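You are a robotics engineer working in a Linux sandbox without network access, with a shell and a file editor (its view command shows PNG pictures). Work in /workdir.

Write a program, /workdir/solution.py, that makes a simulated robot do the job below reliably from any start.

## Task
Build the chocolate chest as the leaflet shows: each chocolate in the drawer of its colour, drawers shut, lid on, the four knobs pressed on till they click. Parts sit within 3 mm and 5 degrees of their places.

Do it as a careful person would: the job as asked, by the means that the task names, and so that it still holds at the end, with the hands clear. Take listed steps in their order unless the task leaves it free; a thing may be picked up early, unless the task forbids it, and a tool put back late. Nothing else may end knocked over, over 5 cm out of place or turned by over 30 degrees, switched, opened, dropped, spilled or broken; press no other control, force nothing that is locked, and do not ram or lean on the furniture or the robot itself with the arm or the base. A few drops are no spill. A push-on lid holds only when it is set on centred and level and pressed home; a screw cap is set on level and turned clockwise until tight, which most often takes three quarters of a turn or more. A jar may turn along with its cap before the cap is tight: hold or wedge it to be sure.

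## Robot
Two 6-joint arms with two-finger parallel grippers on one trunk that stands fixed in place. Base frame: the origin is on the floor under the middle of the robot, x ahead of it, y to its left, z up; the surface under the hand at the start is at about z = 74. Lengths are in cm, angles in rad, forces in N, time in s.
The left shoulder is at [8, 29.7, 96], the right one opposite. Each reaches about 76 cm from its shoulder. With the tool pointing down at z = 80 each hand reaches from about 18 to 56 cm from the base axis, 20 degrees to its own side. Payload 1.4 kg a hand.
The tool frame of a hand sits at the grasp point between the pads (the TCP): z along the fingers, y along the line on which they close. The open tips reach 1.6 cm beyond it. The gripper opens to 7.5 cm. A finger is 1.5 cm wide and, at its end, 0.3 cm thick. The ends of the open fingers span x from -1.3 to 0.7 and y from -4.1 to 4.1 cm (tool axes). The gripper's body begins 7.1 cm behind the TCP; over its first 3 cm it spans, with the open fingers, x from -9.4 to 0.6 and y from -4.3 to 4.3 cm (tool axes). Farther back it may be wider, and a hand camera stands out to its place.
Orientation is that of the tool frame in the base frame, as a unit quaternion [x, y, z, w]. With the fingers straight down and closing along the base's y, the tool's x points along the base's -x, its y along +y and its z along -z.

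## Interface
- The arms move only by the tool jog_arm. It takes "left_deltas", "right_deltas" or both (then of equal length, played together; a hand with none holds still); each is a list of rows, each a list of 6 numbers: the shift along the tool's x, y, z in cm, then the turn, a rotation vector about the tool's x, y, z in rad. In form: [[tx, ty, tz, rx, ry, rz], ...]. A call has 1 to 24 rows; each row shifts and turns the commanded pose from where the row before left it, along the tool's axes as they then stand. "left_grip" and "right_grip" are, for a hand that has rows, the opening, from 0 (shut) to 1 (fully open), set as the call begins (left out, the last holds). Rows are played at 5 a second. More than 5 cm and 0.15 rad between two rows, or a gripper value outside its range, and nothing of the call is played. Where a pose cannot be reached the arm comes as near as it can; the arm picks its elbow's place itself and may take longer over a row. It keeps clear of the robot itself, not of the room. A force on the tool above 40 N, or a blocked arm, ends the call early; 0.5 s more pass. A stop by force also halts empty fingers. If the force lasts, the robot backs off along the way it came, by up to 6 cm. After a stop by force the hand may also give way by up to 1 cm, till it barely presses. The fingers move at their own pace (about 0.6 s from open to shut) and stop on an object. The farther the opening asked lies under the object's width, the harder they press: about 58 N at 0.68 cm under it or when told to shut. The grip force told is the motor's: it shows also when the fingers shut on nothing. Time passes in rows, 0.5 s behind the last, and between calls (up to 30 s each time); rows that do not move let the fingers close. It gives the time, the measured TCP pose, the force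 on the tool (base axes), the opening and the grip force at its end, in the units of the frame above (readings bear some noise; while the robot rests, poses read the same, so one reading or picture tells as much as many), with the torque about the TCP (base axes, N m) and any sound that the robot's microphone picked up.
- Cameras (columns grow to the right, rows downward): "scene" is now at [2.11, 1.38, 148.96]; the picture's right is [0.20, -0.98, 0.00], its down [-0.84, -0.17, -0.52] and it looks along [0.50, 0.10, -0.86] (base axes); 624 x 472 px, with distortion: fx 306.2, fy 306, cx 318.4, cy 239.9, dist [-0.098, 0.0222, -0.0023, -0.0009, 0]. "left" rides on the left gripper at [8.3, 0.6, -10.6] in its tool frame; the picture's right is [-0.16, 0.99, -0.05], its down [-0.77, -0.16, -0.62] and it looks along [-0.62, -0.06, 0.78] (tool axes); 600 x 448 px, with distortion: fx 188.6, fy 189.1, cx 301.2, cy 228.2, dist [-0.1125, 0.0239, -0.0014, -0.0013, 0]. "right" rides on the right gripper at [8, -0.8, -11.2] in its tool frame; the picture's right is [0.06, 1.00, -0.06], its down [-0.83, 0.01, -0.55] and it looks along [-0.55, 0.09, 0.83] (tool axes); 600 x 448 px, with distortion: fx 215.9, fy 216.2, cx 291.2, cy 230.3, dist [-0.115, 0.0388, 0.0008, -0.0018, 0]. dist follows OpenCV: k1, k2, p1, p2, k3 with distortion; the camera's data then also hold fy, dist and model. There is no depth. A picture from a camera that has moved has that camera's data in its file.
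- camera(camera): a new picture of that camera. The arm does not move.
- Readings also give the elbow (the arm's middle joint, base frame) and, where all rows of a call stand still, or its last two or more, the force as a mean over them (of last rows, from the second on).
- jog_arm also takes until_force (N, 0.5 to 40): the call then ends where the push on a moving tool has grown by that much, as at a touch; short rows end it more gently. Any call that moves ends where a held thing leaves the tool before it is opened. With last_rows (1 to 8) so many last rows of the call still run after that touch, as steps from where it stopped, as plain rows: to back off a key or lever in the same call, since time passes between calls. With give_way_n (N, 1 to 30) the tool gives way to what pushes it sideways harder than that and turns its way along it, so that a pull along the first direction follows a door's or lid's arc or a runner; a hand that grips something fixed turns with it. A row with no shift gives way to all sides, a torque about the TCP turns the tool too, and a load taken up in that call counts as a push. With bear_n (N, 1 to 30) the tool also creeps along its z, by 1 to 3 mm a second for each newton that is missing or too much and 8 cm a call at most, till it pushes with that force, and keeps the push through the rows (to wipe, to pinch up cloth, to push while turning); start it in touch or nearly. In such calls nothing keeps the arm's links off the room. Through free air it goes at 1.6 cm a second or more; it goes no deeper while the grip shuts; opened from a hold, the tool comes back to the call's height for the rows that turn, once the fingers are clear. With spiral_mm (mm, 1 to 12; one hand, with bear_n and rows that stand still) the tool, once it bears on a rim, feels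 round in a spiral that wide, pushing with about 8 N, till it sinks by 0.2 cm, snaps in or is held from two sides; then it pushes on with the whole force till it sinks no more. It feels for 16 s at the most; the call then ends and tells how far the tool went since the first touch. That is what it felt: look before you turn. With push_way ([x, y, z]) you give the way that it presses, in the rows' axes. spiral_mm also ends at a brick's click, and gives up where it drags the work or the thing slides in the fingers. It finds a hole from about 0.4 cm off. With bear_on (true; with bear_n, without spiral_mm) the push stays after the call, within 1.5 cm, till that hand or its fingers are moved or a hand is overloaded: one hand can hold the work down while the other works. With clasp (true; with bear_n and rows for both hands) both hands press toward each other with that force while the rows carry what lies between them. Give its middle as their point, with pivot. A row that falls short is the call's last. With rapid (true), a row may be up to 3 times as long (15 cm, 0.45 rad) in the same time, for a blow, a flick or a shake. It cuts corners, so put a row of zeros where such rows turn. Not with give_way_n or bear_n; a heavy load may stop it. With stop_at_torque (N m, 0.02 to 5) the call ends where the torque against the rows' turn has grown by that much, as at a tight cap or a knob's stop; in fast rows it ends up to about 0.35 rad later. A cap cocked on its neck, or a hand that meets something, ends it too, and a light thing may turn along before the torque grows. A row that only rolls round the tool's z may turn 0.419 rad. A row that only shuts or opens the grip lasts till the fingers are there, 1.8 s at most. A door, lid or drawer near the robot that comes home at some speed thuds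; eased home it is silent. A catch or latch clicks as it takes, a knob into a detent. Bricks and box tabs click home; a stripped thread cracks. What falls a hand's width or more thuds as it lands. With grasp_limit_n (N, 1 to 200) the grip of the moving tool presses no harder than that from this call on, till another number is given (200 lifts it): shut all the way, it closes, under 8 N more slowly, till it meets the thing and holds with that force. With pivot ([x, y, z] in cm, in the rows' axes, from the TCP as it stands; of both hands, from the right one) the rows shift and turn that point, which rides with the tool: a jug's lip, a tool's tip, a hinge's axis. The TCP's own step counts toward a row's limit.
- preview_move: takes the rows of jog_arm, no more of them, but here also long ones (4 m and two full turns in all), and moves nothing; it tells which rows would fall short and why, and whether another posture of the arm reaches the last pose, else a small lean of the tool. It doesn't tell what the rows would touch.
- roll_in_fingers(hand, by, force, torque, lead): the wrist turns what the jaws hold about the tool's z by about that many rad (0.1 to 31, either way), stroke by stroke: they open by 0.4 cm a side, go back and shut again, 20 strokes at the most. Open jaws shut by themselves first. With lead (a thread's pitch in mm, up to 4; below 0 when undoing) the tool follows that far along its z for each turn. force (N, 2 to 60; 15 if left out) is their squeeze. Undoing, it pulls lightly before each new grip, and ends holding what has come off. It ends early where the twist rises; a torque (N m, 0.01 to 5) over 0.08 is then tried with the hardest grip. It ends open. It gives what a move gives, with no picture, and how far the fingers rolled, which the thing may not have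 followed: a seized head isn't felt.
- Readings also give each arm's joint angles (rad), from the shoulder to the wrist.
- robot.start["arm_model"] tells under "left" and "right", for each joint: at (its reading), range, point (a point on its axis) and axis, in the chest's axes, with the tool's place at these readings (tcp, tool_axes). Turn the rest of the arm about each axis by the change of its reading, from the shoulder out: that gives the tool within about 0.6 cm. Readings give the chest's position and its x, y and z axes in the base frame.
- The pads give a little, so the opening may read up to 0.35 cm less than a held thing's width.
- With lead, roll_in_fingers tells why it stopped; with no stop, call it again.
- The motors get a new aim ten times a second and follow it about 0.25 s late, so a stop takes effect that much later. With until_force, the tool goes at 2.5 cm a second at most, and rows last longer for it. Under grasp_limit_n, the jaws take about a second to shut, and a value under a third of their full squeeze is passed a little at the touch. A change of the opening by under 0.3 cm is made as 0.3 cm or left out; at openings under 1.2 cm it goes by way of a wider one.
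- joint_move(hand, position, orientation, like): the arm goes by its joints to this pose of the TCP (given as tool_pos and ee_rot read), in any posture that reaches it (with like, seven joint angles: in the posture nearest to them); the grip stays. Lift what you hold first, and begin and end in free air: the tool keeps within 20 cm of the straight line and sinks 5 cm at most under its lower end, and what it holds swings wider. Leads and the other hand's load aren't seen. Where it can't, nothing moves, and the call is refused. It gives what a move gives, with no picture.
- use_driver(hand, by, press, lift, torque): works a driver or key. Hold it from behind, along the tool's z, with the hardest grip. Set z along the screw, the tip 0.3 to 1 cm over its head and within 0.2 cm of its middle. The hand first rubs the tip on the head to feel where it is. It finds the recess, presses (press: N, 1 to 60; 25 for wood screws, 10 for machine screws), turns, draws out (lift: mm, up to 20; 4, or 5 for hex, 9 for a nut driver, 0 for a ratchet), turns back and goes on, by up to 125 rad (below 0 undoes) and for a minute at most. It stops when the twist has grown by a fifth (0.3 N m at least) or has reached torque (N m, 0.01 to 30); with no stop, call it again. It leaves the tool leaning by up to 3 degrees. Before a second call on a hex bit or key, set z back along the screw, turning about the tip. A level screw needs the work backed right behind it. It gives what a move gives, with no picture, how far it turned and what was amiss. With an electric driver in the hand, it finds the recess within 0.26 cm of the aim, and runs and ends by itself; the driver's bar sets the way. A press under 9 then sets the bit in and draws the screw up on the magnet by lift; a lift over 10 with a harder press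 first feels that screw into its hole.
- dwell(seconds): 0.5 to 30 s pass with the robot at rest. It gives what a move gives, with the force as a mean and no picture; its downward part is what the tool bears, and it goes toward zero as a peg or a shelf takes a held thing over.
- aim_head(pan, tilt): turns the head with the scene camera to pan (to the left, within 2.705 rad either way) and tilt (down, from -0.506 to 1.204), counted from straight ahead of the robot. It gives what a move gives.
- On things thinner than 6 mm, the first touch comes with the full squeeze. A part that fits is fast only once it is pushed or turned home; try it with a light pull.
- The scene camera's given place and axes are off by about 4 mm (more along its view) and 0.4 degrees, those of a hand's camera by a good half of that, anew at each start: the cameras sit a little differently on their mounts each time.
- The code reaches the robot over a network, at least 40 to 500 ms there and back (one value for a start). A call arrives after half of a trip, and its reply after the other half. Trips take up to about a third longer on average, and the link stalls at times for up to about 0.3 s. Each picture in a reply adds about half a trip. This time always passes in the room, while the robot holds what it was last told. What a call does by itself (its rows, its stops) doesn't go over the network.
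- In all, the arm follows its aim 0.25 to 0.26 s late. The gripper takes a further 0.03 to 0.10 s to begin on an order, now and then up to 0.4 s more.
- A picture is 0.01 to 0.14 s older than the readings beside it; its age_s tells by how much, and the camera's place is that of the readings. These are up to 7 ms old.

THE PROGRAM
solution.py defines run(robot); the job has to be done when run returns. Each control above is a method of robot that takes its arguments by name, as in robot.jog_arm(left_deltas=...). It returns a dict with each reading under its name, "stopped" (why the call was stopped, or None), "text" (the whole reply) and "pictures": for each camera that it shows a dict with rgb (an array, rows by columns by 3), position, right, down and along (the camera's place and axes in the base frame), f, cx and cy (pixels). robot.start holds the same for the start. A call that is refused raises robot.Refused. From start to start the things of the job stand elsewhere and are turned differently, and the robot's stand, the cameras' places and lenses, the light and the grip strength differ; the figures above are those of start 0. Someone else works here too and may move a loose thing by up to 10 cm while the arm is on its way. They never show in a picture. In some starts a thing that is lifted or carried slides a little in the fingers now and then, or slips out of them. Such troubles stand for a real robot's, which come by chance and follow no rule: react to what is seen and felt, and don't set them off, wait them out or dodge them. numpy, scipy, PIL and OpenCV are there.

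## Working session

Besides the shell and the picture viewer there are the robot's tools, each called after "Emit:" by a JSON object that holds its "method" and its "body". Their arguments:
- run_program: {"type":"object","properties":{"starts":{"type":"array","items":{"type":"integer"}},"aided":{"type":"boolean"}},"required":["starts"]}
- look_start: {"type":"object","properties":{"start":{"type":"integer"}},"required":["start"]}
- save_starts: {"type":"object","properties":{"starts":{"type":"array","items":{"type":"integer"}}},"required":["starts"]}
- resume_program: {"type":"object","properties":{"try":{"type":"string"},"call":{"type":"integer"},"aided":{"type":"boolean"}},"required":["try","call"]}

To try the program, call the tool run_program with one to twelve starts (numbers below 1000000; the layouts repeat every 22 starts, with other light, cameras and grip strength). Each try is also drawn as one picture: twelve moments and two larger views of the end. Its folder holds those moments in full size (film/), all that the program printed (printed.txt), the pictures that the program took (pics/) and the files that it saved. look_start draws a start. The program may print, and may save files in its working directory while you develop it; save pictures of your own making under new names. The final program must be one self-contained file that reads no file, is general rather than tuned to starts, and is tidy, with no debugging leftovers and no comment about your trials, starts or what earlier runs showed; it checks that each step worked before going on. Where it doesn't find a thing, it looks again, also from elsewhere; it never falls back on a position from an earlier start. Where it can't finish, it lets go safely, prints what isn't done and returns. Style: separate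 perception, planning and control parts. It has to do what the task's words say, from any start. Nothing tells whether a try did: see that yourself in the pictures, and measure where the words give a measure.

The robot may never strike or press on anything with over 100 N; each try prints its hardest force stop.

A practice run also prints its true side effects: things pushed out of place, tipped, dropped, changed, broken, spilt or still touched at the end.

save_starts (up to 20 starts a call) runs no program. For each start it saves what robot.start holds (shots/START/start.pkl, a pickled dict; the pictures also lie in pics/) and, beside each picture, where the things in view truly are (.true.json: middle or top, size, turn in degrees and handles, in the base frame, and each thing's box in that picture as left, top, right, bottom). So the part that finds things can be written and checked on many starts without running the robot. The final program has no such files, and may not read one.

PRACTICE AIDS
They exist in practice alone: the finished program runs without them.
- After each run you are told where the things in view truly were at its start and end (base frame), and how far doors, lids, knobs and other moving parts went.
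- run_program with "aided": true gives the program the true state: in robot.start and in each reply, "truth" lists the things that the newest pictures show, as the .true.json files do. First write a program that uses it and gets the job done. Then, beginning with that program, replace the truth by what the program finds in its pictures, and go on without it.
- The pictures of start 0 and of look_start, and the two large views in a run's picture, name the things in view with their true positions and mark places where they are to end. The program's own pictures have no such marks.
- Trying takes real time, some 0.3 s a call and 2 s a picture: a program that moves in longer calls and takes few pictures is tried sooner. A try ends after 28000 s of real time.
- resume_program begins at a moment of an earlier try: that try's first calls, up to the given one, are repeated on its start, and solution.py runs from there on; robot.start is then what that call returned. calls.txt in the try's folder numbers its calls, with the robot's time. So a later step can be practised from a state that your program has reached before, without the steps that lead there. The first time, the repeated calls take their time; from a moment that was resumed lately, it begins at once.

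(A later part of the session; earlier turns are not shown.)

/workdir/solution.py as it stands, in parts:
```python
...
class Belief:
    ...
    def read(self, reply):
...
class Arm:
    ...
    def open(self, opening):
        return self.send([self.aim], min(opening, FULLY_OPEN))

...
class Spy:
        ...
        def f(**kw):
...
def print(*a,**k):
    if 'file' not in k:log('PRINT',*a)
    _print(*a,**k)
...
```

```bash
cd /workdir; cat dev/lib2.py dev/tsurvey.py tools/build.sh tools/sub.py tools/lg.sh tools/ov.py; python -m pyflakes solution.py 2>&1 | head
```

```text
import os
os.environ['OPENBLAS_NUM_THREADS']='1'
import pickle,glob,json,time,sys
for f in sorted(glob.glob('/workdir/src/*.py')): exec(compile(open(f).read(),f,'exec'))
exec(compile(open('/workdir/dev/aid.py').read(),'/workdir/dev/aid.py','exec'))
def from_truth(s):
    st=pickle.load(open('/workdir/shots/%d/start.pkl'%s,'rb'));B=Belief(st);seen=[];P={}
    tr=[]
    for f in sorted(glob.glob('/workdir/shots/%d/pics/*.true.json'%s)):
        t=json.load(open(f));tr+=t.get('things',t) if isinstance(t,dict) else t
    B['scale'][0]=truth_scale(tr);L=parse_truth(tr);B['table'][0]=np.median([T[2,3] for k,T,t in L])
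    for k,T,t in L:
        if (k,t['centre']) in seen:continue
        seen.append((k,t['centre']));p=B.add_part(*k.split()[::-1]);P[k if k!='knob' else 'knob%d'%sum(a=='knob' for a,_ in seen)]=p
        T=T.copy();T[2,3]=STAND_FLOOR*(k=='divider');B.put(p,None,T,np.zeros(6))
        if k=='divider':P['stand']=B.add_part('stand');B.put(P['stand'],None,shifted(T,-Z*STAND_FLOOR),np.zeros(6))
    for h in HANDS:B.arms[h].q=PARKED[h]
    return B,P
TABLE=np.array([[16,-42],[95,-42],[95,75],[16,75]],'f4')
def load_ck(run,name):
    run=sorted(glob.glob('/workdir/runs/%s*'%run))[0]
    t=[l for l in open(run+'/log.txt') if l.strip().endswith('CHECKPOINT '+name)][-1];t=float(t.split()[1][:-2])
    class U(pickle.Unpickler):
        def persistent_load(s,n):return globals()[n]
    for f in sorted(glob.glob('/workdir/ck/*.pkl'),key=lambda f:(round(abs(float(os.path.basename(f).split('_')[0])-t)-.01),abs(os.path.getmtime(f)-os.path.getmtime(run+'/log.txt')))):
        job,n,_=U(open(f,'rb')).load()
        if n==name:
            for p in job.belief.parts:p.shape=shape_of(p.kind,p.flavour)
            return job
def picture(run,c):
    d=pickle.load(open(run+'/ov/%03d.pkl'%c,'rb'));cam,gain,told,mat,gap,items=d[:6]
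    js={f:json.load(open(f)) for f in glob.glob(run+'/pics/*%s.json'%cam) if c<=int(os.path.basename(f).split('_')[0])<c*1.3+20}
    f=min([f for f in js if norm(np.array(js[f]['position'])-told[:3,3])<0.05],key=lambda f:abs(int(cv2.imread(f[:-4]+'png').sum(dtype='i8'))-d[6]))
    shot=dict(js[f]);shot['rgb']=cv2.imread(f[:-4]+'png')[...,::-1];shot.setdefault('f',shot.get('fx'))
    L=Lens(shot);L.gain=gain;return L,L.develop(shot['rgb']),mat,items
exec(open('/workdir/dev/lib2.py').read())
ims=[]
for n in sys.argv[1:]:
    d='shots/'+n;start=pickle.load(open(d+'/start.pkl','rb'));t0=time.time()
    B=Belief(start);shot=start['pictures']['scene'];v=View(B,'scene',Lens(shot),shot);tab=table_outline(v)
    j=json.load(open(glob.glob(d+'/pics/*scene.true.json')[0]));tr=parse_truth(j if isinstance(j,list) else j['things'])
    for k in ['carcass','lid','shelf']+['drawer '+f for f in FLAVOURS]+['divider']+['chocolate '+f for f in FLAVOURS]+['knob']*4:
        p=B.add_part(*k.split());find(v,p,tab,height=0.65*(k=='divider'))
    out=[];used=set()
    for p in B.located():
        T=B.pose(p);c=[(norm(T[:2,3]-U[:2,3]),i) for i,(k,U,_) in enumerate(tr) if k==p.name]
        if not c or min(c)[0]>2.5:out.append('FALSE %s %s'%(p.name,T[:2,3].round()));continue
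        i=min(c)[1];used.add(i);e=wrap(yaw_of(T)-yaw_of(tr[i][1]),2*np.pi if p.kind=='carcass' else np.pi)
        if not p.is_round and abs(e)>0.08:out.append('YAW %s %.2f'%(p.name,e))
    for i,(k,U,_) in enumerate(tr):
        if i not in used:
            f=Fit(v,(shape_of(*k.split()[::-1]),inv(v.camera()[0])@U,B.scale),list(v.bodies().values()),np.eye(7)*1e-12)
            if f.shown>0.5:out.append('miss %s %.1f %.0f'%(k,f.shown,inside(tab,U[:3,3])))
    vo=sorted(read_leaflet(v).items(),key=lambda a:-a[1])[:2]
    lab=' '.join(''.join(c[0] for c in o)+'%.2f'%s for o,s in vo)
    print(n,'%.0fs'%(time.time()-t0),len(used),'z%.1f s%.3f'%(B.table-tr[0][1][2,3],B.scale-truth_scale([t for *_,t in tr])),lab,out)
    c=v.lens.project(apply(inv(v.camera()[0]),[80,12,92]));im=cv2.resize(cv2.getRectSubPix(v.image.clip(0,255).astype('u1'),(190,110),tuple(c))[...,::-1],None,fx=2,fy=2,interpolation=cv2.INTER_CUBIC);cv2.putText(im,n+' '+lab,(3,14),0,.55,(0,255,255),1);ims.append(im)
grid(ims,5,'tmp/m.png')
#!/bin/sh
cd /workdir; mkdir -p ck
if [ -n "$1" ]; then (echo 'import os;os.environ["OPENBLAS_NUM_THREADS"]="1"'; cat src/*.py dev/aid.py dev/hooks.py dev/$1.py) > solution.py; else cat src/*.py > solution.py; fi
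python3 -m py_compile solution.py && wc -l solution.py
def sub(f,a,b,n=1):
    import glob
    f=glob.glob('/workdir/src/%s*'%f)[0] if '/' not in f else f
    s=open(f).read();assert a in s,(f,a[:80]);open(f,'w').write(s.replace(a,b) if n==0 else s.replace(a,b,n))
def between(f,a,b,new):
    import glob
    f=glob.glob('/workdir/src/%s*'%f)[0] if '/' not in f else f
    s=open(f).read();i=s.index(a);j=s.index(b,i+1) if b else len(s);open(f,'w').write(s[:i]+new+s[j:])
#!/bin/bash
# lg.sh RUN from to [g]
if [ -d /workdir/runs/$1 ]; then f=/workdir/runs/$1/log.txt; else f=$(ls -d /workdir/runs/$1* | head -1)/log.txt; fi
awk -v a=$2 -v b=$3 '{n=substr($1,2)+0} n>=a&&n<=b' $f | if [ "$4" = g ]; then cat; elif [ "$4" = s ]; then grep -v ' glide \| look '; else grep -v ' glide '; fi | sed -E 's/ [0-9]+s\]/]/; s/-0\.( |\])/0\1/g; s/([0-9])\.( |\])/\1\2/g; s/  */ /g; s/\[ /[/g; s/ \]/]/g; s/chocolate/choc/g' | cut -c1-200
# ov.py RUN zoom size cols calls...   -> /tmp/ov.png
exec(open('/workdir/dev/lib2.py').read())
run=sorted(glob.glob('/workdir/runs/%s*'%sys.argv[1]),key=len)[0];zoom=float(sys.argv[2]);size=int(sys.argv[3]);cols=int(sys.argv[4])
ims=[]
js={f:json.load(open(f)) for f in sorted(glob.glob(run+'/pics/*.json'))}
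for c in sys.argv[5:]:
    raw=c.endswith('r');c=int(c.rstrip('r'))
    d=pickle.load(open(run+'/ov/%03d.pkl'%c,'rb'));cam,gain,told,mat,gap,items=d[:6]
    cands=[f for f in js if cam in os.path.basename(f) and norm(np.array(js[f]['position'])-told[:3,3])<0.05]
    if len(d)>6:f=min(cands,key=lambda f:abs(int(cv2.imread(f[:-4]+'png').sum(dtype='i8'))-d[6]))
    else:f=min(cands,key=lambda f:abs(int(os.path.basename(f)[:3])-c*1.2))
    shot=dict(js[f]);shot['rgb']=cv2.imread(f[:-4]+'png')[...,::-1];shot.setdefault('f',shot.get('fx'))
    L=Lens(shot);L.gain=gain;img=L.develop(shot['rgb'])
    v=cv2.resize(np.clip(img[...,::-1],0,255).astype('u1'),None,fx=zoom,fy=zoom,interpolation=cv2.INTER_CUBIC)
    placed=[(gripper_shape(round(max(gap,0)*50)/50) if isinstance(k,str) else shape_of(*k),T,s) for k,T,s,*_ in items]
    cen=L.centre;best=1e9
    if placed:
        st=Stage(L,placed,mat)
        for i,(k,T,s,good,fitted,foc) in enumerate(items):
            o=st.outline(i,5/zoom+1)
            if foc and placed[i][0].radius<best:best=placed[i][0].radius;cen=L.project(apply(T,placed[i][0].middle))
            col=(255,255,0) if good else (0,0,255) if fitted else (0,255,255)
            if not raw:
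              for u in o.pixels:
                u=np.round((u+.5)*zoom-.5).astype(int);v[u[1]:u[1]+1+(zoom>2),u[0]:u[0]+1+(zoom>2)]=col
    if size:
        x0,y0=(np.clip(cen-size/2,0,np.array(L.size)-size)*zoom).astype(int);v=v[y0:y0+int(size*zoom),x0:x0+int(size*zoom)]
    v=np.ascontiguousarray(v[::-1,::-1] if cam!='scene' else v);cv2.putText(v,'%d %s'%(c,os.path.basename(f)[:-5]),(3,14),0,0.5,(0,255,255),1);ims.append(v)
grid(ims,cols,'/tmp/ov.png')
python3.13: No module named pyflakes
```

```bash
cd /workdir; cat > tools/lint.py <<'E'
import ast,sys,builtins,symtable,re
src=open(sys.argv[1] if len(sys.argv)>1 else '/workdir/solution.py').read()
top=symtable.symtable(src,'s','exec');G={s.get_name() for s in top.get_symbols() if s.is_assigned() or s.is_imported() or s.is_namespace()}
used=set()
def walk(t):
    for s in t.get_symbols():
        n=s.get_name()
        if s.is_referenced():
            if s.is_global() or t is top:
                used.add(n)
                if n not in G and not hasattr(builtins,n):print('undefined',n,'in',t.get_name(),t.get_lineno())
        elif t.get_type()=='function' and s.is_local() and s.is_assigned() and not n.startswith('_') and not any(n in c.get_identifiers() for c in t.get_children()):print('unused local',n,t.get_name())
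    for c in t.get_children():walk(c)
walk(top)
print('unused globals',sorted(G-used-{'run'}))
tree=ast.parse(src);attrs={n.attr for n in ast.walk(tree) if isinstance(n,ast.Attribute) and isinstance(n.ctx,ast.Load)}
meths={f.name for c in ast.walk(tree) if isinstance(c,ast.ClassDef) for f in c.body if isinstance(f,ast.FunctionDef)}
stored={n.attr for n in ast.walk(tree) if isinstance(n,ast.Attribute) and isinstance(n.ctx,ast.Store)}
print('unused methods',sorted(m for m in meths-attrs if not m.startswith('__')),'unused attrs',sorted(stored-attrs))
selfs={n.attr for n in ast.walk(tree) if isinstance(n,ast.Attribute) and isinstance(n.value,ast.Name) and n.value.id in('self','arm','belief','view','part')}
print('unknown attrs',sorted(selfs-meths-stored))
print('long lines',sum(len(l)>100 for l in src.split('\n')),max(len(l) for l in src.split('\n')))
E
tools/build.sh; python tools/lint.py; tools/build.sh x3
```

```text
2715 solution.py
unused local axes gravity_torques
unused local centres gravity_torques
unused local weights gravity_torques
unused local on_face hull
unused local z finger_solids
unused local depth outline
unused local chart read_leaflet
unused local point upright_grasps
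unused local width upright_grasps
unused local spare upright_grasps
unused local point turning_grasps
unused local width turning_grasps
unused local c plan_transfer
unused local zone in_the_way
unused local cost best
unused local count clasp
unused local back travel
unused local height lift
unused local active nudge
unused local wanted nudge
unused local middle hold_out
unused globals ['PALETTE', 'wrap']
unused methods [] unused attrs ['flavour']
unknown attrs ['play']
long lines 44 110
2881 solution.py
```

Emit:
{"method": "run_program", "body": {"starts": [3,5,6], "aided": true}}

```text
start 3: the program ran to its end; ended at 2024 s after 1141 calls; force stops 0; side effects: none; picture: runs/039_start3/film.png
truly, at the start (base frame, cm): chest carcass middle [50.8, 16.4, 79.0], turned 40.0 degrees; gold divider middle [49.8, 61.0, 77.0], turned 8.0 degrees; white shelf insert middle [29.3, 27.0, 76.6], turned -50.0 degrees; gold bow lid middle [53.6, -7.1, 76.3], turned -115.0 degrees; red paper drawer middle [49.4, 52.4, 76.4], turned -38.0 degrees; red foil chocolate middle [59.1, 5.9, 75.9], turned -25.0 degrees; purple paper drawer middle [40.0, 31.7, 76.4], turned -89.0 degrees; purple foil chocolate middle [61.5, 25.9, 75.9], turned 95.0 degrees; green paper drawer middle [39.1, 44.9, 76.4], turned -108.0 degrees; green foil chocolate middle [46.0, 26.9, 75.9], turned 113.0 degrees; blue paper drawer middle [61.4, 34.2, 76.4], turned -98.0 degrees; blue foil chocolate middle [32.9, -3.9, 75.9], turned -66.0 degrees; gold drawer knob middle [43.3, 3.3, 75.7], turned -47.0 degrees; gold drawer knob middle [39.8, 16.1, 75.7], turned 122.0 degrees; gold drawer knob middle [61.9, 39.9, 75.7], turned -26.0 degrees; gold drawer knob middle [50.0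, 34.2, 75.7], turned -1.0 degrees
truly, at the end (base frame, cm): chest carcass middle [41.5, -2.5, 79.0], turned -131.0 degrees; gold divider middle [41.7, -2.7, 77.2], turned -131.0 degrees; white shelf insert middle [41.7, -2.6, 80.6], turned -131.0 degrees; gold bow lid middle [41.6, -2.6, 83.9], turned -131.0 degrees; red paper drawer middle [43.4, -0.2, 77.1], turned -131.0 degrees; red foil chocolate middle [43.8, -0.4, 76.9], turned -127.0 degrees; purple paper drawer middle [39.5, -4.7, 77.1], turned -131.0 degrees; purple foil chocolate middle [39.8, -4.8, 76.9], turned 72.0 degrees; green paper drawer middle [43.4, -0.2, 80.6], turned -131.0 degrees; blue paper drawer middle [39.6, -4.5, 80.6], turned -131.0 degrees; gold drawer knob middle [36.6, -2.2, 77.1], turned -131.0 degrees; gold drawer knob middle [36.8, -2.0, 80.6], turned 49.0 degrees; gold drawer knob middle [40.6, 2.3, 80.6], turned -131.0 degrees; gold drawer knob middle [40.6, 2.3, 77.1], turned 49.0 degrees
Setback: the divider does not go home.
Setback: the divider does not go home.
Setback: the divider does not go home.
DONE
cpu 103 calls 1141

start 5: the program ran to its end; ended at 1633 s after 962 calls; force stops 0; side effects: none; picture: runs/039_start5/film.png
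truly, at the start (base frame, cm): chest carcass middle [36.3, 15.3, 78.7], turned -139.0 degrees; gold divider middle [58.6, 48.0, 76.8], turned -5.0 degrees; white shelf insert middle [36.1, 38.0, 76.3], turned 89.0 degrees; gold bow lid middle [33.4, -16.5, 76.1], turned 21.0 degrees; green paper drawer middle [54.3, 24.8, 76.1], turned -102.0 degrees; green foil chocolate middle [55.8, -24.6, 75.6], turned -173.0 degrees; blue paper drawer middle [57.9, 32.8, 76.1], turned 94.0 degrees; blue foil chocolate middle [51.3, 3.4, 75.6], turned 130.0 degrees; purple paper drawer middle [44.8, 28.4, 76.1], turned -95.0 degrees; purple foil chocolate middle [58.6, 17.7, 75.6], turned -78.0 degrees; red paper drawer middle [46.6, 37.0, 76.1], turned 112.0 degrees; red foil chocolate middle [54.8, -14.6, 75.6], turned -143.0 degrees; gold drawer knob middle [55.7, 3.5, 75.5], turned 41.0 degrees; gold drawer knob middle [44.6, -5.4, 75.5], turned 93.0 degrees; gold drawer knob middle [38.2, -8.1, 75.5], turned -60.0 degrees; gold drawer knob middle [25.3, 0.6, 75.5], turned 146.0 degrees
truly, at the end (base frame, cm): chest carcass middle [44.3, 2.7, 78.7], turned -125.0 degrees; gold divider middle [44.5, 2.5, 76.9], turned -126.0 degrees; white shelf insert middle [44.6, 2.5, 80.3], turned 55.0 degrees; gold bow lid middle [44.4, 2.5, 83.6], turned 55.0 degrees; green paper drawer middle [45.9, 5.1, 76.9], turned -126.0 degrees; green foil chocolate middle [46.2, 5.0, 76.7], turned 128.0 degrees; blue paper drawer middle [42.6, 0.4, 76.9], turned -125.0 degrees; blue foil chocolate middle [42.8, 0.3, 76.7], turned -161.0 degrees; purple paper drawer middle [45.9, 5.1, 80.3], turned -126.0 degrees; red paper drawer middle [42.6, 0.4, 80.3], turned -125.0 degrees; gold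 drawer knob middle [42.9, 7.3, 80.3], turned -126.0 degrees; gold drawer knob middle [39.5, 2.5, 80.3], turned 55.0 degrees; gold drawer knob middle [39.5, 2.5, 76.9], turned 55.0 degrees; gold drawer knob middle [42.9, 7.3, 76.9], turned 54.0 degrees
Setback: the hand does not get to the knob.
DONE
cpu 96 calls 962

start 6: the program ran to its end; ended at 1431 s after 998 calls; force stops 0; side effects: none; picture: runs/039_start6/film.png
truly, at the start (base frame, cm): chest carcass middle [53.9, -4.5, 79.4], turned -174.0 degrees; gold divider middle [58.7, 32.5, 77.1], turned -7.0 degrees; white shelf insert middle [29.0, 39.0, 76.7], turned -124.0 degrees; gold bow lid middle [49.2, -38.9, 76.4], turned 112.0 degrees; red paper drawer middle [40.5, 14.5, 76.4], turned -109.0 degrees; red foil chocolate middle [30.4, -28.1, 75.9], turned -35.0 degrees; purple paper drawer middle [55.1, 11.0, 76.4], turned -116.0 degrees; purple foil chocolate middle [35.2, -3.4, 75.9], turned -59.0 degrees; green paper drawer middle [70.8, 16.5, 76.4], turned -116.0 degrees; green foil chocolate middle [28.6, -15.6, 75.9], turned -41.0 degrees; blue paper drawer middle [42.9, 24.1, 76.4], turned -58.0 degrees; blue foil chocolate middle [38.8, -7.9, 75.9], turned 104.0 degrees; gold drawer knob middle [53.0, -19.0, 75.7], turned -54.0 degrees; gold drawer knob middle [45.4, -20.4, 75.7], turned 120.0 degrees; gold drawer knob middle [47.9, 10.2, 75.7], turned 159.0 degrees; gold drawer knob middle [42.0, 0.9, 75.7], turned -68.0 degrees
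truly, at the end (base frame, cm): chest carcass middle [41.7, -2.5, 79.4], turned -132.0 degrees; gold divider middle [41.9, -2.6, 77.3], turned -132.0 degrees; white shelf insert middle [41.9, -2.7, 81.1], turned -132.0 degrees; gold bow lid middle [41.8, -2.6, 84.8], turned 48.0 degrees; red paper drawer middle [43.8, 0.0, 77.2], turned -133.0 degrees; red foil chocolate middle [44.1, -0.3, 77.0], turned 47.0 degrees; purple paper drawer middle [39.4, -4.7, 77.2], turned -133.0 degrees; purple foil chocolate middle [39.8, -5.0, 77.0], turned -41.0 degrees; green paper drawer middle [43.7, 0.0, 81.2], turned -133.0 degrees; blue paper drawer middle [39.3, -4.8, 81.1], turned -133.0 degrees; gold drawer knob middle [40.7, 2.8, 81.1], turned 47.0 degrees; gold drawer knob middle [40.7, 2.9, 77.2], turned -133.0 degrees; gold drawer knob middle [36.3, -2.0, 81.1], turned 47.0 degrees; gold drawer knob middle [36.4, -1.9, 77.2], turned 48.0 degrees
Setback: the shelf does not sit right.
DONE
cpu 86 calls 998
```

```bash
cd /workdir; for s in 3 5 6; do echo == $s; grep -E 'PRINT|TRUE|SURVEY|STOP|REFUSED|FIND|TEXT' runs/039_start$s/log.txt | sed -E 's/  +/ /g' | cut -c1-170; done
```

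```text
== 3
[6 12s] SURVEY missing ['green chocolate'] wall [ 0.13 -0.99 -0. 72.34] off ['red drawer 1.6 0']
[175 316s] PRINT Setback: the divider does not go home.
[179 325s] SURVEY missing [] wall [ 0.13 -0.99 -0. 72.34] off []
[302 549s] PRINT Setback: the divider does not go home.
[306 558s] SURVEY missing [] wall [ 0.13 -0.99 -0. 72.34] off []
[391 702s] PRINT Setback: the divider does not go home.
[395 712s] SURVEY missing [] wall [ 0.13 -0.99 -0. 72.34] off []
[443 794s] TRUE divider [ 0.1 -0.2 0.8] 0
[483 859s] TRUE purple drawer [1.5 0.2 0.5] 90
[529 936s] TRUE red drawer [-0.9 0.3 0.5] 90
[595 1049s] TRUE purple chocolate [ 0.5 -0.4 0.5] 0
[671 1178s] TRUE red chocolate [-2.1 1.7 0.5] 0
[730 1279s] TRUE shelf [ 0.1 -0.3 1.3] 0
[772 1350s] TRUE blue drawer [0.1 0.3 1.3] 90
[815 1424s] TRUE green drawer [-0.9 0.3 1.3] 90
[846 1479s] TRUE blue chocolate [-1.2 0.8 1.2] 0
[881 1542s] TRUE green chocolate [-1.4 1. 1.2] 0
[937 1635s] TRUE lid [-0.7 -1.3 1. ] 0
[999 1754s] TEXT heard: snap
[1003 1761s] TRUE knob [1. 0.1 0.1] 90
[1045 1839s] TEXT heard: snap
[1049 1845s] TRUE knob [-0.8 -0. 0.1] 90
[1088 1919s] TEXT heard: snap
[1092 1926s] TRUE knob [-1.8 0.3 0.9] 90
[1128 1996s] TEXT heard: snap
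[1132 2002s] TRUE knob [-1.4 0.7 0.9] 90
[1139 2016s] TRUE divider [0.2 1.2 0.8] 0
[1139 2016s] TRUE purple drawer [0.8 0.9 0.5] 90
[1139 2016s] TRUE red drawer [-0.9 0.8 0.5] 90
[1139 2016s] TRUE purple chocolate [-0.4 1. 0.5] 0
[1139 2016s] TRUE red chocolate [-2. 2.3 0.5] 0
[1139 2016s] TRUE shelf [-0.6 0.5 1.3] 0
[1139 2016s] TRUE blue drawer [-1.3 0.4 1.3] 90
[1139 2016s] TRUE green drawer [-0.9 0.8 1.3] 90
[1139 2016s] TRUE blue chocolate [-1. 1.7 1.2] 0
[1139 2016s] TRUE green chocolate [-0.6 2.2 1.2] 0
[1139 2016s] TRUE lid [ 0.1 -0.6 1. ] 0
[1139 2016s] TRUE knob [1. 0.1 0.1] 90
[1139 2016s] TRUE knob [-1.4 0.7 0.1] 90
[1139 2016s] TRUE knob [-1.8 0.3 0.8] 90
[1139 2016s] TRUE knob [-1.4 0.7 0.8] 90
[1139 2016s] PRINT DONE
== 5
[6 12s] SURVEY missing [] wall [-0.09 -1. -0. 70.19] off []
[121 223s] TRUE divider [0.4 1.2 1.1] 0
[245 438s] TRUE blue drawer [-0.2 -0.1 0.8] 90
[284 499s] TRUE green drawer [-0.2 0.4 0.7] 90
[314 542s] TRUE blue chocolate [-0.5 -0. 0.7] 0
[379 660s] TRUE green chocolate [-1.9 1.1 0.6] 0
[417 718s] TRUE shelf [-0.3 0.6 0.8] 0
[423 728s] FIND red drawer 5 beat 0.06 True 1.81 [51.4 42.9 0. ] -64 up [0. 0. 1.] 1s [([51.4, 43.1, 76.1], 116.0, 90)]
[474 812s] TRUE red drawer [ 0.5 -0.5 0.8] 90
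[516 877s] TRUE purple drawer [-0.5 0. 0.8] 90
[553 939s] TRUE red chocolate [ 1. -0.6 1.7] 0
[640 1077s] TRUE purple chocolate [ 0.6 -1.9 1.7] 0
[671 1125s] TRUE lid [ 0.2 -0.6 0.7] 0
[710 1198s] TEXT heard: snap
[714 1204s] TRUE knob [-0.4 -0.2 0.3] 90
[726 1229s] TEXT the left forearm leant on something, up to 8 N
[727 1230s] TEXT the left forearm leant on something, up to 7 N
[728 1232s] TEXT the left forearm leant on something, up to 8 N
[729 1233s] TEXT the left forearm leant on something, up to 10 N
[730 1235s] TEXT the left forearm leant on something, up to 10 N
[731 1236s] TEXT the left forearm leant on something, up to 9 N
[732 1238s] TEXT the left forearm leant on something, up to 7 N
[733 1239s] TEXT the left forearm leant on something, up to 8 N
[734 1241s] TEXT the left forearm leant on something, up to 8 N
[734 1241s] PRINT Setback: the hand does not get to the knob.
[737 1248s] SURVEY missing [] wall [-0.09 -1. -0. 70.19] off []
[821 1379s] TEXT heard: snap
[825 1386s] TRUE knob [-0.3 0.3 0.3] 90
[898 1510s] TEXT heard: snap
[902 1516s] TRUE knob [-0.3 -0.1 0.3] 90
[949 1605s] TEXT heard: snap
[953 1611s] TRUE knob [-1. 0.8 0.3] 90
[960 1626s] TRUE divider [0.5 1.1 0. ] 0
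[960 1626s] TRUE blue drawer [-0.1 0.8 0.7] 90
[960 1626s] TRUE green drawer [-0.2 0.9 0.7] 90
[960 1626s] TRUE blue chocolate [-0.4 0.2 0.6] 0
[960 1626s] TRUE green chocolate [-1.1 1.1 0.6] 0
[960 1626s] TRUE shelf [-0.1 2. 0.8] 0
[960 1626s] TRUE red drawer [-0.1 0.8 0.7] 90
[960 1626s] TRUE purple drawer [-0.2 0.9 0.7] 90
[960 1626s] TRUE lid [ 1.1 -0. 0.7] 0
[960 1626s] TRUE knob [0.5 0.5 0.3] 90
[960 1626s] TRUE knob [-1. 0.8 0.3] 90
[960 1626s] TRUE knob [0.5 0.5 0.3] 90
[960 1626s] TRUE knob [-1. 0.8 0.3] 90
[960 1626s] PRINT DONE
== 6
[6 9s] SURVEY missing [] wall [-0.12 -0.99 -0. 56.99] off ['green drawer 1.5 0']
[215 329s] TRUE divider [0.1 1. 0.3] 0
[259 386s] TRUE purple drawer [0.4 0. 1. ] 90
[300 443s] TRUE red drawer [ 0.1 -0.1 1. ] 90
[346 508s] TRUE purple chocolate [-0.6 0.9 0.2] 0
[383 556s] TRUE red chocolate [-0.3 1.7 0.2] 0
[457 652s] PRINT Setback: the shelf does not sit right.
[461 661s] SURVEY missing [] wall [-0.12 -0.99 -0. 56.99] off []
[512 722s] TRUE shelf [0.2 1. 1. ] 0
[589 822s] TRUE blue drawer [1.1 0.1 2. ] 90
[644 895s] TRUE green drawer [ 0.1 -0.1 2. ] 90
[678 939s] TRUE blue chocolate [1.3 1.8 1.1] 0
[712 983s] TRUE green chocolate [0.4 1.8 1.1] 0
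[767 1063s] TRUE lid [ 0. -0.8 0.9] 0
[805 1124s] TEXT heard: snap
[809 1129s] TRUE knob [-0.4 0.5 -0.5] 90
[873 1233s] TEXT heard: snap
[877 1238s] TRUE knob [-0.5 -0.8 -0.5] 90
[913 1297s] TEXT heard: snap
[917 1302s] TRUE knob [1. 0.5 0.5] 90
[985 1408s] TEXT heard: snap
[989 1413s] TRUE knob [-0.6 0.5 0.5] 90
[996 1424s] TRUE divider [-0.6 0.3 0.2] 0
[996 1424s] TRUE purple drawer [-0.4 -0.6 0. ] 90
[996 1424s] TRUE red drawer [-0.5 0.6 0. ] 90
[996 1424s] TRUE purple chocolate [-0.8 1.2 0.2] 0
[996 1424s] TRUE red chocolate [-0.3 1.7 0.2] 0
[996 1424s] TRUE shelf [0.1 1. 1. ] 0
[996 1424s] TRUE blue drawer [ 1. -0.7 0.9] 90
[996 1424s] TRUE green drawer [ 0.2 -0.1 1.9] 90
[996 1424s] TRUE blue chocolate [0.6 1.1 1.1] 0
[996 1424s] TRUE green chocolate [0.5 2.3 1.1] 0
[996 1424s] TRUE lid [ 0.1 -0.8 0.9] 0
[996 1424s] TRUE knob [-1.1 -0. -0.5] 90
[996 1424s] TRUE knob [-1.3 -0.2 -0.5] 90
[996 1424s] TRUE knob [ 0.3 -0.1 0.5] 90
[996 1424s] TRUE knob [-0.6 0.5 0.5] 90
[996 1424s] PRINT DONE
```

View /workdir/runs/039_start3/film.png

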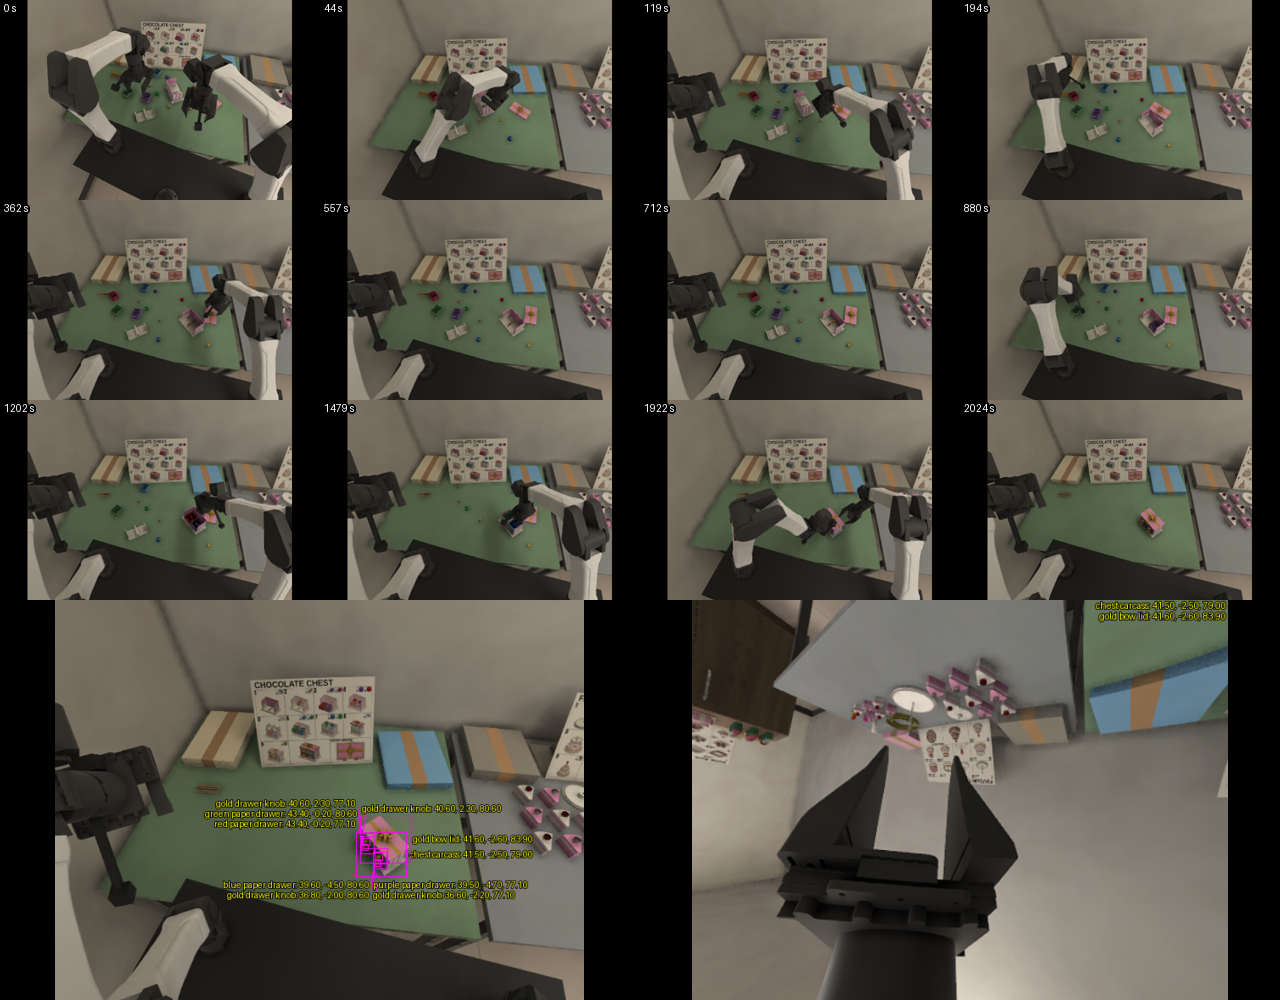

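```bash
cd /workdir; tools/lg.sh 039_start3 85 182 | cut -c1-190 | tail -60; echo; tools/lg.sh 039_start5 714 735 g | cut -c1-190
```

```text
[86] gap 0.23 of 0.3 58.8
[88] look l [0 -0.1 0 0 0 0] 5 | carcass 1 0.93 0.97 0.71 [0 -0.2 0.1 -0.1 0 0.1]
[88] SETDOWN carcass [42 -2] -132 [0 0 1]
[93] look l [-0.2 -0.7 0.7 0.1 -0.1 0] 4 | carcass 1 0.88 0.93 0.70 [-0.1 0 0 0 0 0]
[100] look l [-0.6 -0.2 -1 0.1 0.1 0] 5 | carcass 1 0.92 0.87 0.83 [-0.5 0.7 0 0 0 0.1]
[100] PICK divider left faces [0 0 2.7] 42 0 at [49.9 61.4 0.7] 6 up [0 0 1]
[104] look l [-0.9 -1.4 -0.9 0.4 0 -0.1] 2 | stand 1 0.89 0.84 0.64 [1.1 0.7 0 0 0 1.6]
[106] look l [-0.4 -0.1 -0.1 0 0.1 -0.1] 2 | stand 1 0.97 0.91 0.46 [0.1 0 0 0 0 0]
[109] gap 0.28 of 0.26 8.4
[111] look l [0.3 -0.3 0.1 0.1 0.1 0.1] 2 | divider unseen
[116] look l [0.4 -0.4 -0.3 0.1 0 0] 3 | divider unseen | carcass 1 0.89 0.94 0.92 [0.1 0.2 0 0 0 0.1]
[119] look r [0.2 -0.1 -1 0.1 0 0.1] 5 | divider 1 0.90 0.96 0.85 [0 1.3 -1.2 -0.3 0 0] | carcass 1 0.88 0.98 0.36 [0 -0.1 0 0 0 0]
[125] look l [0.2 -0.8 -0.4 0.1 0 -0.1] 3 | divider unseen | carcass 1 0.83 0.96 0.95 [0.1 0.1 0 0 0 0]
[127] look l [0.2 -0.2 0 0 0 0] 3 | divider unseen | carcass 1 0.91 0.93 0.96 [0 0 0 0 0 0]
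[127] STEER divider [-0.3 4.1] True [-0.2 0.4 0.1] [0.5 0.4 -0.2] F [0 0 0]
[129] look l [0 0.2 0.4 -0.1 0 0] 3 | divider unseen | carcass 1 0.93 0.91 0.93 [0 0 0 0 0 0]
[129] STEER divider [-0.3 2.9] True [-0.3 -1.4 -1.4] [-0.1 -1.3 -0.7] F [0 1 1]
[131] look l [-0.2 -0.3 0.5 0 0 0] 3 | divider unseen | carcass 1 0.97 0.91 0.85 [0 0 0 0 0 0]
[131] STEER divider [-0.25 0.6] True [0 -1 -1.6] [0.5 -0.9 -1.1] F [0 0 1]
[133] look l [-0.1 0.1 0.1 0 0 0] 3 | divider unseen | carcass 1 0.95 0.90 0.86 [0 0 0 0 0 0]
[133] STEER divider [0.1 0.55] True [-0.3 -1.9 -0.8] [0 -1.9 -0.2] F [1 0 0]
[135] look l [-0.1 -0.2 -0.1 0 -0.1 0] 3 | divider unseen | carcass 1 0.95 0.91 0.87 [0 0 0 0 0 0]
[135] STEER divider [0.1 0.1] True [0 -0.5 3.5] [0.2 -0.5 3.8] F [-2 2 6]
[138] look l [-0.1 0 -0.3 0 0 0] 4 | divider 1 0.93 0.91 0.91 [0.4 0.1 0.4 -0.1 0.1 0] | carcass 1 0.88 0.93 0.94 [0 0 0 0 0 0]
[138] INSERTED divider [0.4 0.1 0.4 -0.1 0.1 0]
[150] look l [-0.2 0.3 -0.1 0.1 0.1 0.1] 5 | divider 1 0.91 0.99 0.86 [1.3 1.1 2.2 -3.5 -0.1 1.6] | carcass 1 0.86 0.88 0.85 [0 0.1 0 0 0 0]
[162] look l [0 0.2 -0.2 0.1 0.1 0.1] 5 | divider 1 0.98 0.98 0.89 [1 1.1 2.2 -3.4 0.2 1.5] | carcass 1 0.86 0.86 0.85 [0 0.1 0 0 0 0]
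[175] look l [0.1 0 0 0 0.1 -0.1] 5 | divider 1 0.89 0.99 0.88 [1.3 0.8 2 -3.1 0 1.7] | carcass 1 0.82 0.85 0.85 [0.1 4.6 0 0 0 0.1]
[175] PRINT Setback: the divider does not go home.
[179] SURVEY missing [] wall [0.13 -0.99 0 72.34] off []
[179] PICK lid right round [0 0 2.15] 15 0 at [53.7 -6.8 0] 64 up [0 0 1]

[714] look l [0.2 0 -0.4 0 0.1 0] 5 | knob 1 1.00 0.99 1.00 [0.4 0.7 0.6 -0.1 0.1 0] | blue drawer 1 0.87 0.92 0.70 [0 0 0 0 0 0] | carcass 1 0.73 0.81 0.70 [0 0 0 0 0 0]
[714] INSERTED knob [0.4 -0.7 0.6 0.1 0.2 -120]
[714] TRUE knob [-0.4 -0.2 0.3] 90
[715] CHECKPOINT 11
[718] PICK knob left round [0 0 1.65] -40 0 at [25.4 0.5 0] -1 up [0 0 1]
[723] look l [0.3 0.1 -0.1 0 0 0.1] 3 | knob 1 0.92 1.00 1.00 [0 0 0 0 0 0]
[725] look l [0.4 0.5 0.2 -0.1 0 0.1] 3 | knob 1 0.98 1.00 1.00 [0 0 0 0 0 -0.1]
[726] TEXT the left forearm leant on something, up to 8 N
[726] glide l True left [-0.6 -7 -5.6 1.6 -0.6 0.8] aim-q [-12 29 9 9 -12 6] way [-1 1 1 -1 -1 1] dq [-4 14 4 15 -2 -2] q2 0.38
[727] TEXT the left forearm leant on something, up to 7 N
[727] glide l True left [0 -6.5 -5.8 1.3 -0.5 0.6] aim-q [-16 35 2 20 0 2] way [-1 1 0 1 0 0] dq [-4 13 7 5 -2 -1] q2 0.37
[728] TEXT the left forearm leant on something, up to 8 N
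[728] glide l True left [0.4 -6 -5.6 1.1 -0.4 0.7] aim-q [-19 43 0 26 -1 -6] way [-1 1 0 1 0 -1] dq [-3 12 9 1 -2 2] q2 0.37
[729] TEXT the left forearm leant on something, up to 10 N
[729] glide l True left [0.8 -5.7 -5.4 0.9 -0.4 0.6] aim-q [-22 49 2 28 -1 0] way [-1 1 0 1 0 0] dq [-1 10 13 -7 -3 2] q2 0.37
[730] TEXT the left forearm leant on something, up to 10 N
[730] glide l nudge left [3 -6.5 -4 0.5 -0.3 1.3] aim-q [-16 49 9 25 0 10] way [-1 1 0 1 0 1] dq [7 6 23 -15 -2 8] q2 0.36
[731] TEXT the left forearm leant on something, up to 9 N
[731] glide l True left [0.7 -9.2 -1.7 2 -0.8 1.5] aim-q [3 19 20 30 -2 5] way [1 0 1 -1 0 1] dq [3 11 2 38 -3 -11] q2 0.38
[732] TEXT the left forearm leant on something, up to 7 N
[732] glide l True left [0.7 -7.6 -2.6 1.5 -0.6 1.7] aim-q [2 47 9 46 1 -2] way [1 1 0 1 0 -1] dq [0 8 7 21 -2 3] q2 0.37
[733] TEXT the left forearm leant on something, up to 8 N
[733] glide l True left [1.3 -7.6 -3 1.2 -0.5 1.1] aim-q [3 51 9 43 0 -4] way [1 1 0 1 0 0] dq [0 7 13 10 -2 -2] q2 0.37
[734] TEXT the left forearm leant on something, up to 8 N
[734] glide l True left [0.1 6.4 1.3 -0.5 0.3 -1] aim-q [1 -15 -1 0 -3 0] way [1 -1 0 1 0 -1] dq [-6 7 -24 2 3 -6] q2 0.37
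[734] PRINT Setback: the hand does not get to the knob.
```

```bash
cd /workdir; tools/lg.sh 039_start3 180 445 | grep -E 'STEER|PICK|SETD|divider 1|divider 0|PRINT' | cut -c1-150; for s in 5 6; do tools/lg.sh 039_start$s 0 220 | grep -E 'STEER div|divider 1|divider 0|PRINT' | cut -c1-150; done;  tools/lg.sh 039_start3 130 135 g
```

```text
[189] SETDOWN lid [52 -14] 0 [0 0 1]
[202] PICK divider left faces [0 -1.2 2.7] 20 0 at [42.2 -2.6 1.1] -131 up [0 -0.1 1]
[206] look l [0.2 0 -0.1 0 0 0] 5 | divider 1 0.81 0.85 1.00 [0.3 0.1 0.1 0.3 -0.2 -0.4]
[208] look l [0.1 0.2 0 -0.1 -0.1 0.1] 5 | divider 1 0.88 0.93 1.00 [-0.1 0 0 -0.1 0.1 0.1]
[220] look r [0.8 -0.8 -0.2 0 0 0.1] 7 | divider 1 0.95 0.94 0.85 [0 -0.1 1.3 -0.7 0 0] | carcass 1 0.82 0.96 0.48 [0 0.1 0 0 0 0]
[237] STEER divider [-0.3 4.1] True [-0.2 -0.5 0.1] [0.4 -0.5 -0.2] F [-1 1 1]
[239] STEER divider [-0.3 2.9] True [-0.1 -0.9 -1.9] [-0.3 -0.9 -1.6] F [-1 1 0]
[243] STEER divider [-0.25 0.6] False [0 -3.4 -1.7] [-0.2 -3.3 -0.8] F [0 0 0]
[248] look r [0.4 -0.6 0 0 0 0] 7 | divider 1 0.98 0.95 0.84 [0 -0.9 -0.6 -0.2 0 0] | carcass 1 0.85 0.97 0.45 [0 0.1 0 0 0 0]
[255] STEER divider [-0.3 4.1] True [-0.3 -0.7 -0.2] [0.4 -0.7 -0.3] F [0 0 -1]
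[257] STEER divider [-0.3 2.9] True [0.2 -0.2 -0.9] [0.2 -0.2 -0.6] F [0 1 1]
[259] STEER divider [-0.25 0.6] True [0.1 -2.4 -2] [0.1 -2.3 -1.4] F [1 0 0]
[261] STEER divider [0.1 0.55] True [0 -2.5 0.2] [-0.2 -2.5 0.5] F [1 0 -1]
[263] STEER divider [0.1 0.1] True [0.1 -2.2 4.9] [0.1 -2.2 5.3] F [-1 -2 2]
[266] look l [0.1 -0.2 -0.2 0.1 -0.1 0.1] 4 | divider 1 0.95 0.96 0.95 [0.6 0 0.1 0 -0.6 -0.3] | carcass 1 0.90 0.90 0.89 [0 0 0 0 0 0]
[278] look l [0.1 0.2 -0.4 0 0 0.1] 5 | divider 1 0.97 0.98 0.90 [1.2 0.8 2 -3.3 0 1.5] | carcass 1 0.85 0.86 0.86 [0 0.1 0 0 0 0]
[290] look l [0.1 0.3 -0.6 0.1 0 0.2] 5 | divider 1 0.98 0.99 0.87 [1.2 1.1 2.2 -3.5 -0.1 1.5] | carcass 1 0.83 0.83 0.86 [0 0.1 0 0 0 0]
[302] look l [-0.7 -0.2 -0.7 0.2 -0.1 -0.1] 4 | divider 1 0.95 0.97 0.89 [0.9 0.9 1.9 -3.3 0.1 1.7] | carcass 1 0.83 0.86 0.85 [0 0 0 0 0 0]
[302] PRINT Setback: the divider does not go home.
[306] PICK divider left faces [0 -1.2 2.7] 20 0 at [42.4 -2.8 1] -130 up [0 -0.1 1]
[310] look l [-0.1 -0.4 -1.4 0.4 -0.1 0] 4 | divider 1 0.87 0.89 1.00 [-0.2 -0.9 0.1 -0.7 0 -1]
[312] look l [-0.1 -0.3 -0.9 0.2 0 0] 4 | divider 1 0.89 0.92 1.00 [0.2 -0.2 0.1 -0.1 -0.4 -0.2]
[322] look r [0.1 -0.1 -0.1 0 0.1 0] 7 | divider 1 0.96 0.92 0.83 [0 2 0.7 -0.9 0 0] | carcass 1 0.83 0.95 0.46 [-0.1 3.5 0 0 0 0.2]
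[342] STEER divider [-0.3 4.1] True [0.1 -0.6 -0.8] [-0.5 -0.6 -0.6] F [0 1 0]
[344] STEER divider [-0.3 2.9] True [0.1 -2.1 -3.2] [0 -2 -2.3] F [0 0 0]
[348] STEER divider [-0.25 0.6] True [0.2 -0.7 -0.5] [-0.4 -0.7 -0.2] F [1 0 0]
[350] STEER divider [0.1 0.55] True [0.3 -0.4 2.1] [-0.2 -0.4 2.2] F [1 0 0]
[352] STEER divider [0.1 0.1] True [0.5 -1.1 4.8] [0.2 -1.1 5.2] F [1 -1 3]
[355] look l [-0.1 0 -0.2 0 0.1 -0.1] 4 | divider 1 0.97 0.91 0.95 [0.4 0 0.1 0 -0.6 -0.3] | carcass 1 0.92 0.92 0.88 [0 0 0 0 0 0]
[367] look l [-0.5 -0.1 -0.1 0 0.1 -0.2] 5 | divider 1 0.95 0.97 0.90 [1 0.8 1.9 -3.3 0.3 1.6] | carcass 1 0.84 0.88 0.86 [0 0.2 0 0 0 -0.1]
[379] look l [-0.6 0.1 -0.4 0.1 0.1 -0.1] 5 | divider 1 0.97 0.98 0.88 [1.1 1.1 2.1 -3.6 -0.1 1.7] | carcass 1 0.81 0.86 0.86 [0 0.2 0 0 0 -0.1]
[391] look l [-0.7 0.2 -0.3 0.1 0 -0.1] 5 | divider 1 0.94 0.99 0.87 [1.1 1.3 2.2 -3.6 -0.1 1.6] | carcass 1 0.82 0.88 0.86 [0 0.1 0 0 0 -0.1]
[391] PRINT Setback: the divider does not go home.
[395] PICK divider left faces [0 -1.2 2.7] 20 0 at [42.6 -3.1 1] -130 up [0 -0.1 1]
[399] look l [0.1 -0.3 -0.8 0.2 -0.1 0] 5 | divider 1 0.87 0.86 0.98 [-0.2 -0.9 0.3 -0.8 0 -1.2]
[401] look l [-0.2 -0.2 -0.6 0.2 -0.1 0.1] 4 | divider 1 0.97 0.91 1.00 [0 -0.2 0.1 -0.1 -0.3 -0.2]
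[411] look r [1.1 0.1 0.4 -0.1 0.2 0.2] 6 | divider 1 0.97 0.94 0.83 [0 -1 0 -0.6 0 0] | carcass 1 0.83 0.95 0.49 [0 0.1 0 0 0 0]
[420] STEER divider [-0.3 4.1] True [-0.2 -0.3 -0.7] [0 -0.3 -0.9] F [1 0 0]
[422] STEER divider [-0.3 2.9] True [-0.2 -1.7 -2.1] [0 -1.6 -1.3] F [-1 1 0]
[424] STEER divider [-0.25 0.6] True [-0.2 -2 -0.7] [0.3 -1.9 0] F [0 1 0]
[426] STEER divider [0.1 0.55] True [-0.1 -2.9 -0.8] [-0.2 -2.8 0.1] F [0 -2 0]
[428] STEER divider [0.1 0.1] True [0 -0.5 3] [-0.1 -0.5 3.3] F [1 -1 0]
[431] look l [0.3 -0.2 -0.3 0.1 0 0] 4 | divider 1 0.91 0.93 0.95 [0 -0.1 0.1 0 0.1 -0.5] | carcass 1 0.93 0.91 0.88 [0 0 0 0 0 0]
[443] look l [-0.1 0 -0.6 0.1 -0.1 0] 5 | divider 1 0.94 0.96 0.82 [0 0.7 0.8 -0.4 0.1 -0.2] | carcass 1 0.83 0.87 0.85 [0 0.1 0 0 0 0]
[82] look r [-0.1 -0.4 -0.6 0.2 0 0] 7 | divider 1 0.85 0.95 0.88 [0 3.7 -1.3 -0.2 0 0] | carcass 1 0.89 0.96 0.80 [0 0 0 0 0 0]
[99] STEER divider [-0.3 4.1] True [0 0 0.1] [0.4 0 0.3] F [-1 0 0]
[101] STEER divider [-0.3 2.9] True [0 -1 -0.9] [0.3 -0.9 0.1] F [0 -1 1]
[103] STEER divider [-0.25 0.6] True [0 0 -0.4] [0.3 0 0] F [0 0 0]
[105] STEER divider [0.1 0.55] True [0.1 -1.2 -0.4] [0.2 -1.2 -0.1] F [1 0 0]
[107] STEER divider [0.1 0.1] True [0.2 -0.7 -0.8] [0.1 -0.7 -0.4] F [0 0 1]
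[110] look l [0 -0.1 0.1 0 -0.1 0.1] 6 | divider 1 1.00 0.83 0.91 [0.1 0 0.1 0 0.3 0.2] | carcass 1 0.94 0.94 0.91 [0 0 0 0 0 0]
[121] look l [-0.1 0.3 0.1 -0.1 0 0.1] 8 | divider 1 0.85 0.94 0.86 [0.3 0.9 1.2 -0.3 0.1 -0.8] | carcass 1 0.79 0.93 0.86 [0 0 0 0 0 0]
[178] look r [0.2 -0.2 -0.4 0.1 0.2 0] 6 | divider 1 0.99 0.96 0.85 [0 -0.9 -0.2 0.3 0 0] | carcass 1 0.97 0.96 0.64 [0 0 0 0 0 0]
[192] STEER divider [-0.3 4.1] True [-0.1 0.2 1.1] [0.5 0.2 0.7] F [-1 1 0]
[194] STEER divider [-0.3 2.9] True [-0.2 -0.9 -2.3] [0.2 -0.8 -1.7] F [0 0 2]
[196] STEER divider [-0.25 0.6] True [-0.2 0.2 -0.9] [0.2 0.2 -0.6] F [1 -1 0]
[198] STEER divider [0.1 0.55] True [-0.1 -2 -0.8] [0.2 -2 0] F [1 -1 0]
[200] STEER divider [0.1 0.1] True [-0.1 -0.6 0.4] [0.3 -0.6 0.8] F [0 0 0]
[203] look l [0.2 0 -0.1 0 0 0] 7 | divider 1 0.98 0.92 0.95 [-0.1 -0.2 0.3 0.3 0.4 0.1] | carcass 1 0.89 0.83 0.91 [0 0 0 0 0 0]
[215] look l [0.1 0.2 0.3 0 0.1 0] 6 | divider 1 0.94 0.97 0.82 [0.2 0.3 0.5 -0.3 -0.1 -0.1] | carcass 1 0.80 0.81 0.87 [0 0 0 0 0 0]
[130] glide l True left [1.2 0.1 0.1 0.1 0.5 -0.8] aim-q [1 11 12 -15 1 4] way [0 1 1 -1 0 1] dq [-2 -4 5 -9 3 -13] q2 0.31
[131] look l [-0.2 -0.3 0.5 0 0 0] 3 | divider unseen | carcass 1 0.97 0.91 0.85 [0 0 0 0 0 0]
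[131] STEER divider [-0.25 0.6] True [0 -1 -1.6] [0.5 -0.9 -1.1] F [0 0 1]
[132] glide l True left [1.6 0.5 -0.6 0.1 0.6 -0.4] aim-q [0 -21 12 -20 0 -9] way [0 -1 1 -1 0 -1] dq [-2 1 4 -14 3 -5] q2 0.37
[133] look l [-0.1 0.1 0.1 0 0 0] 3 | divider unseen | carcass 1 0.95 0.90 0.86 [0 0 0 0 0 0]
[133] STEER divider [0.1 0.55] True [-0.3 -1.9 -0.8] [0 -1.9 -0.2] F [1 0 0]
[134] glide l True left [-2.5 0.2 -3.1 0.2 0.3 -0.5] aim-q [1 4 15 -27 2 0] way [0 0 1 -1 0 0] dq [-1 8 8 -22 5 -6] q2 0.41
[135] look l [-0.1 -0.2 -0.1 0 -0.1 0] 3 | divider unseen | carcass 1 0.95 0.91 0.87 [0 0 0 0 0 0]
[135] STEER divider [0.1 0.1] True [0 -0.5 3.5] [0.2 -0.5 3.8] F [-2 2 6]
```

```bash
cd /workdir; python tools/ov.py 039_start3 5 140 2 150r 150 443r 138r
```

```text
(no output)
```

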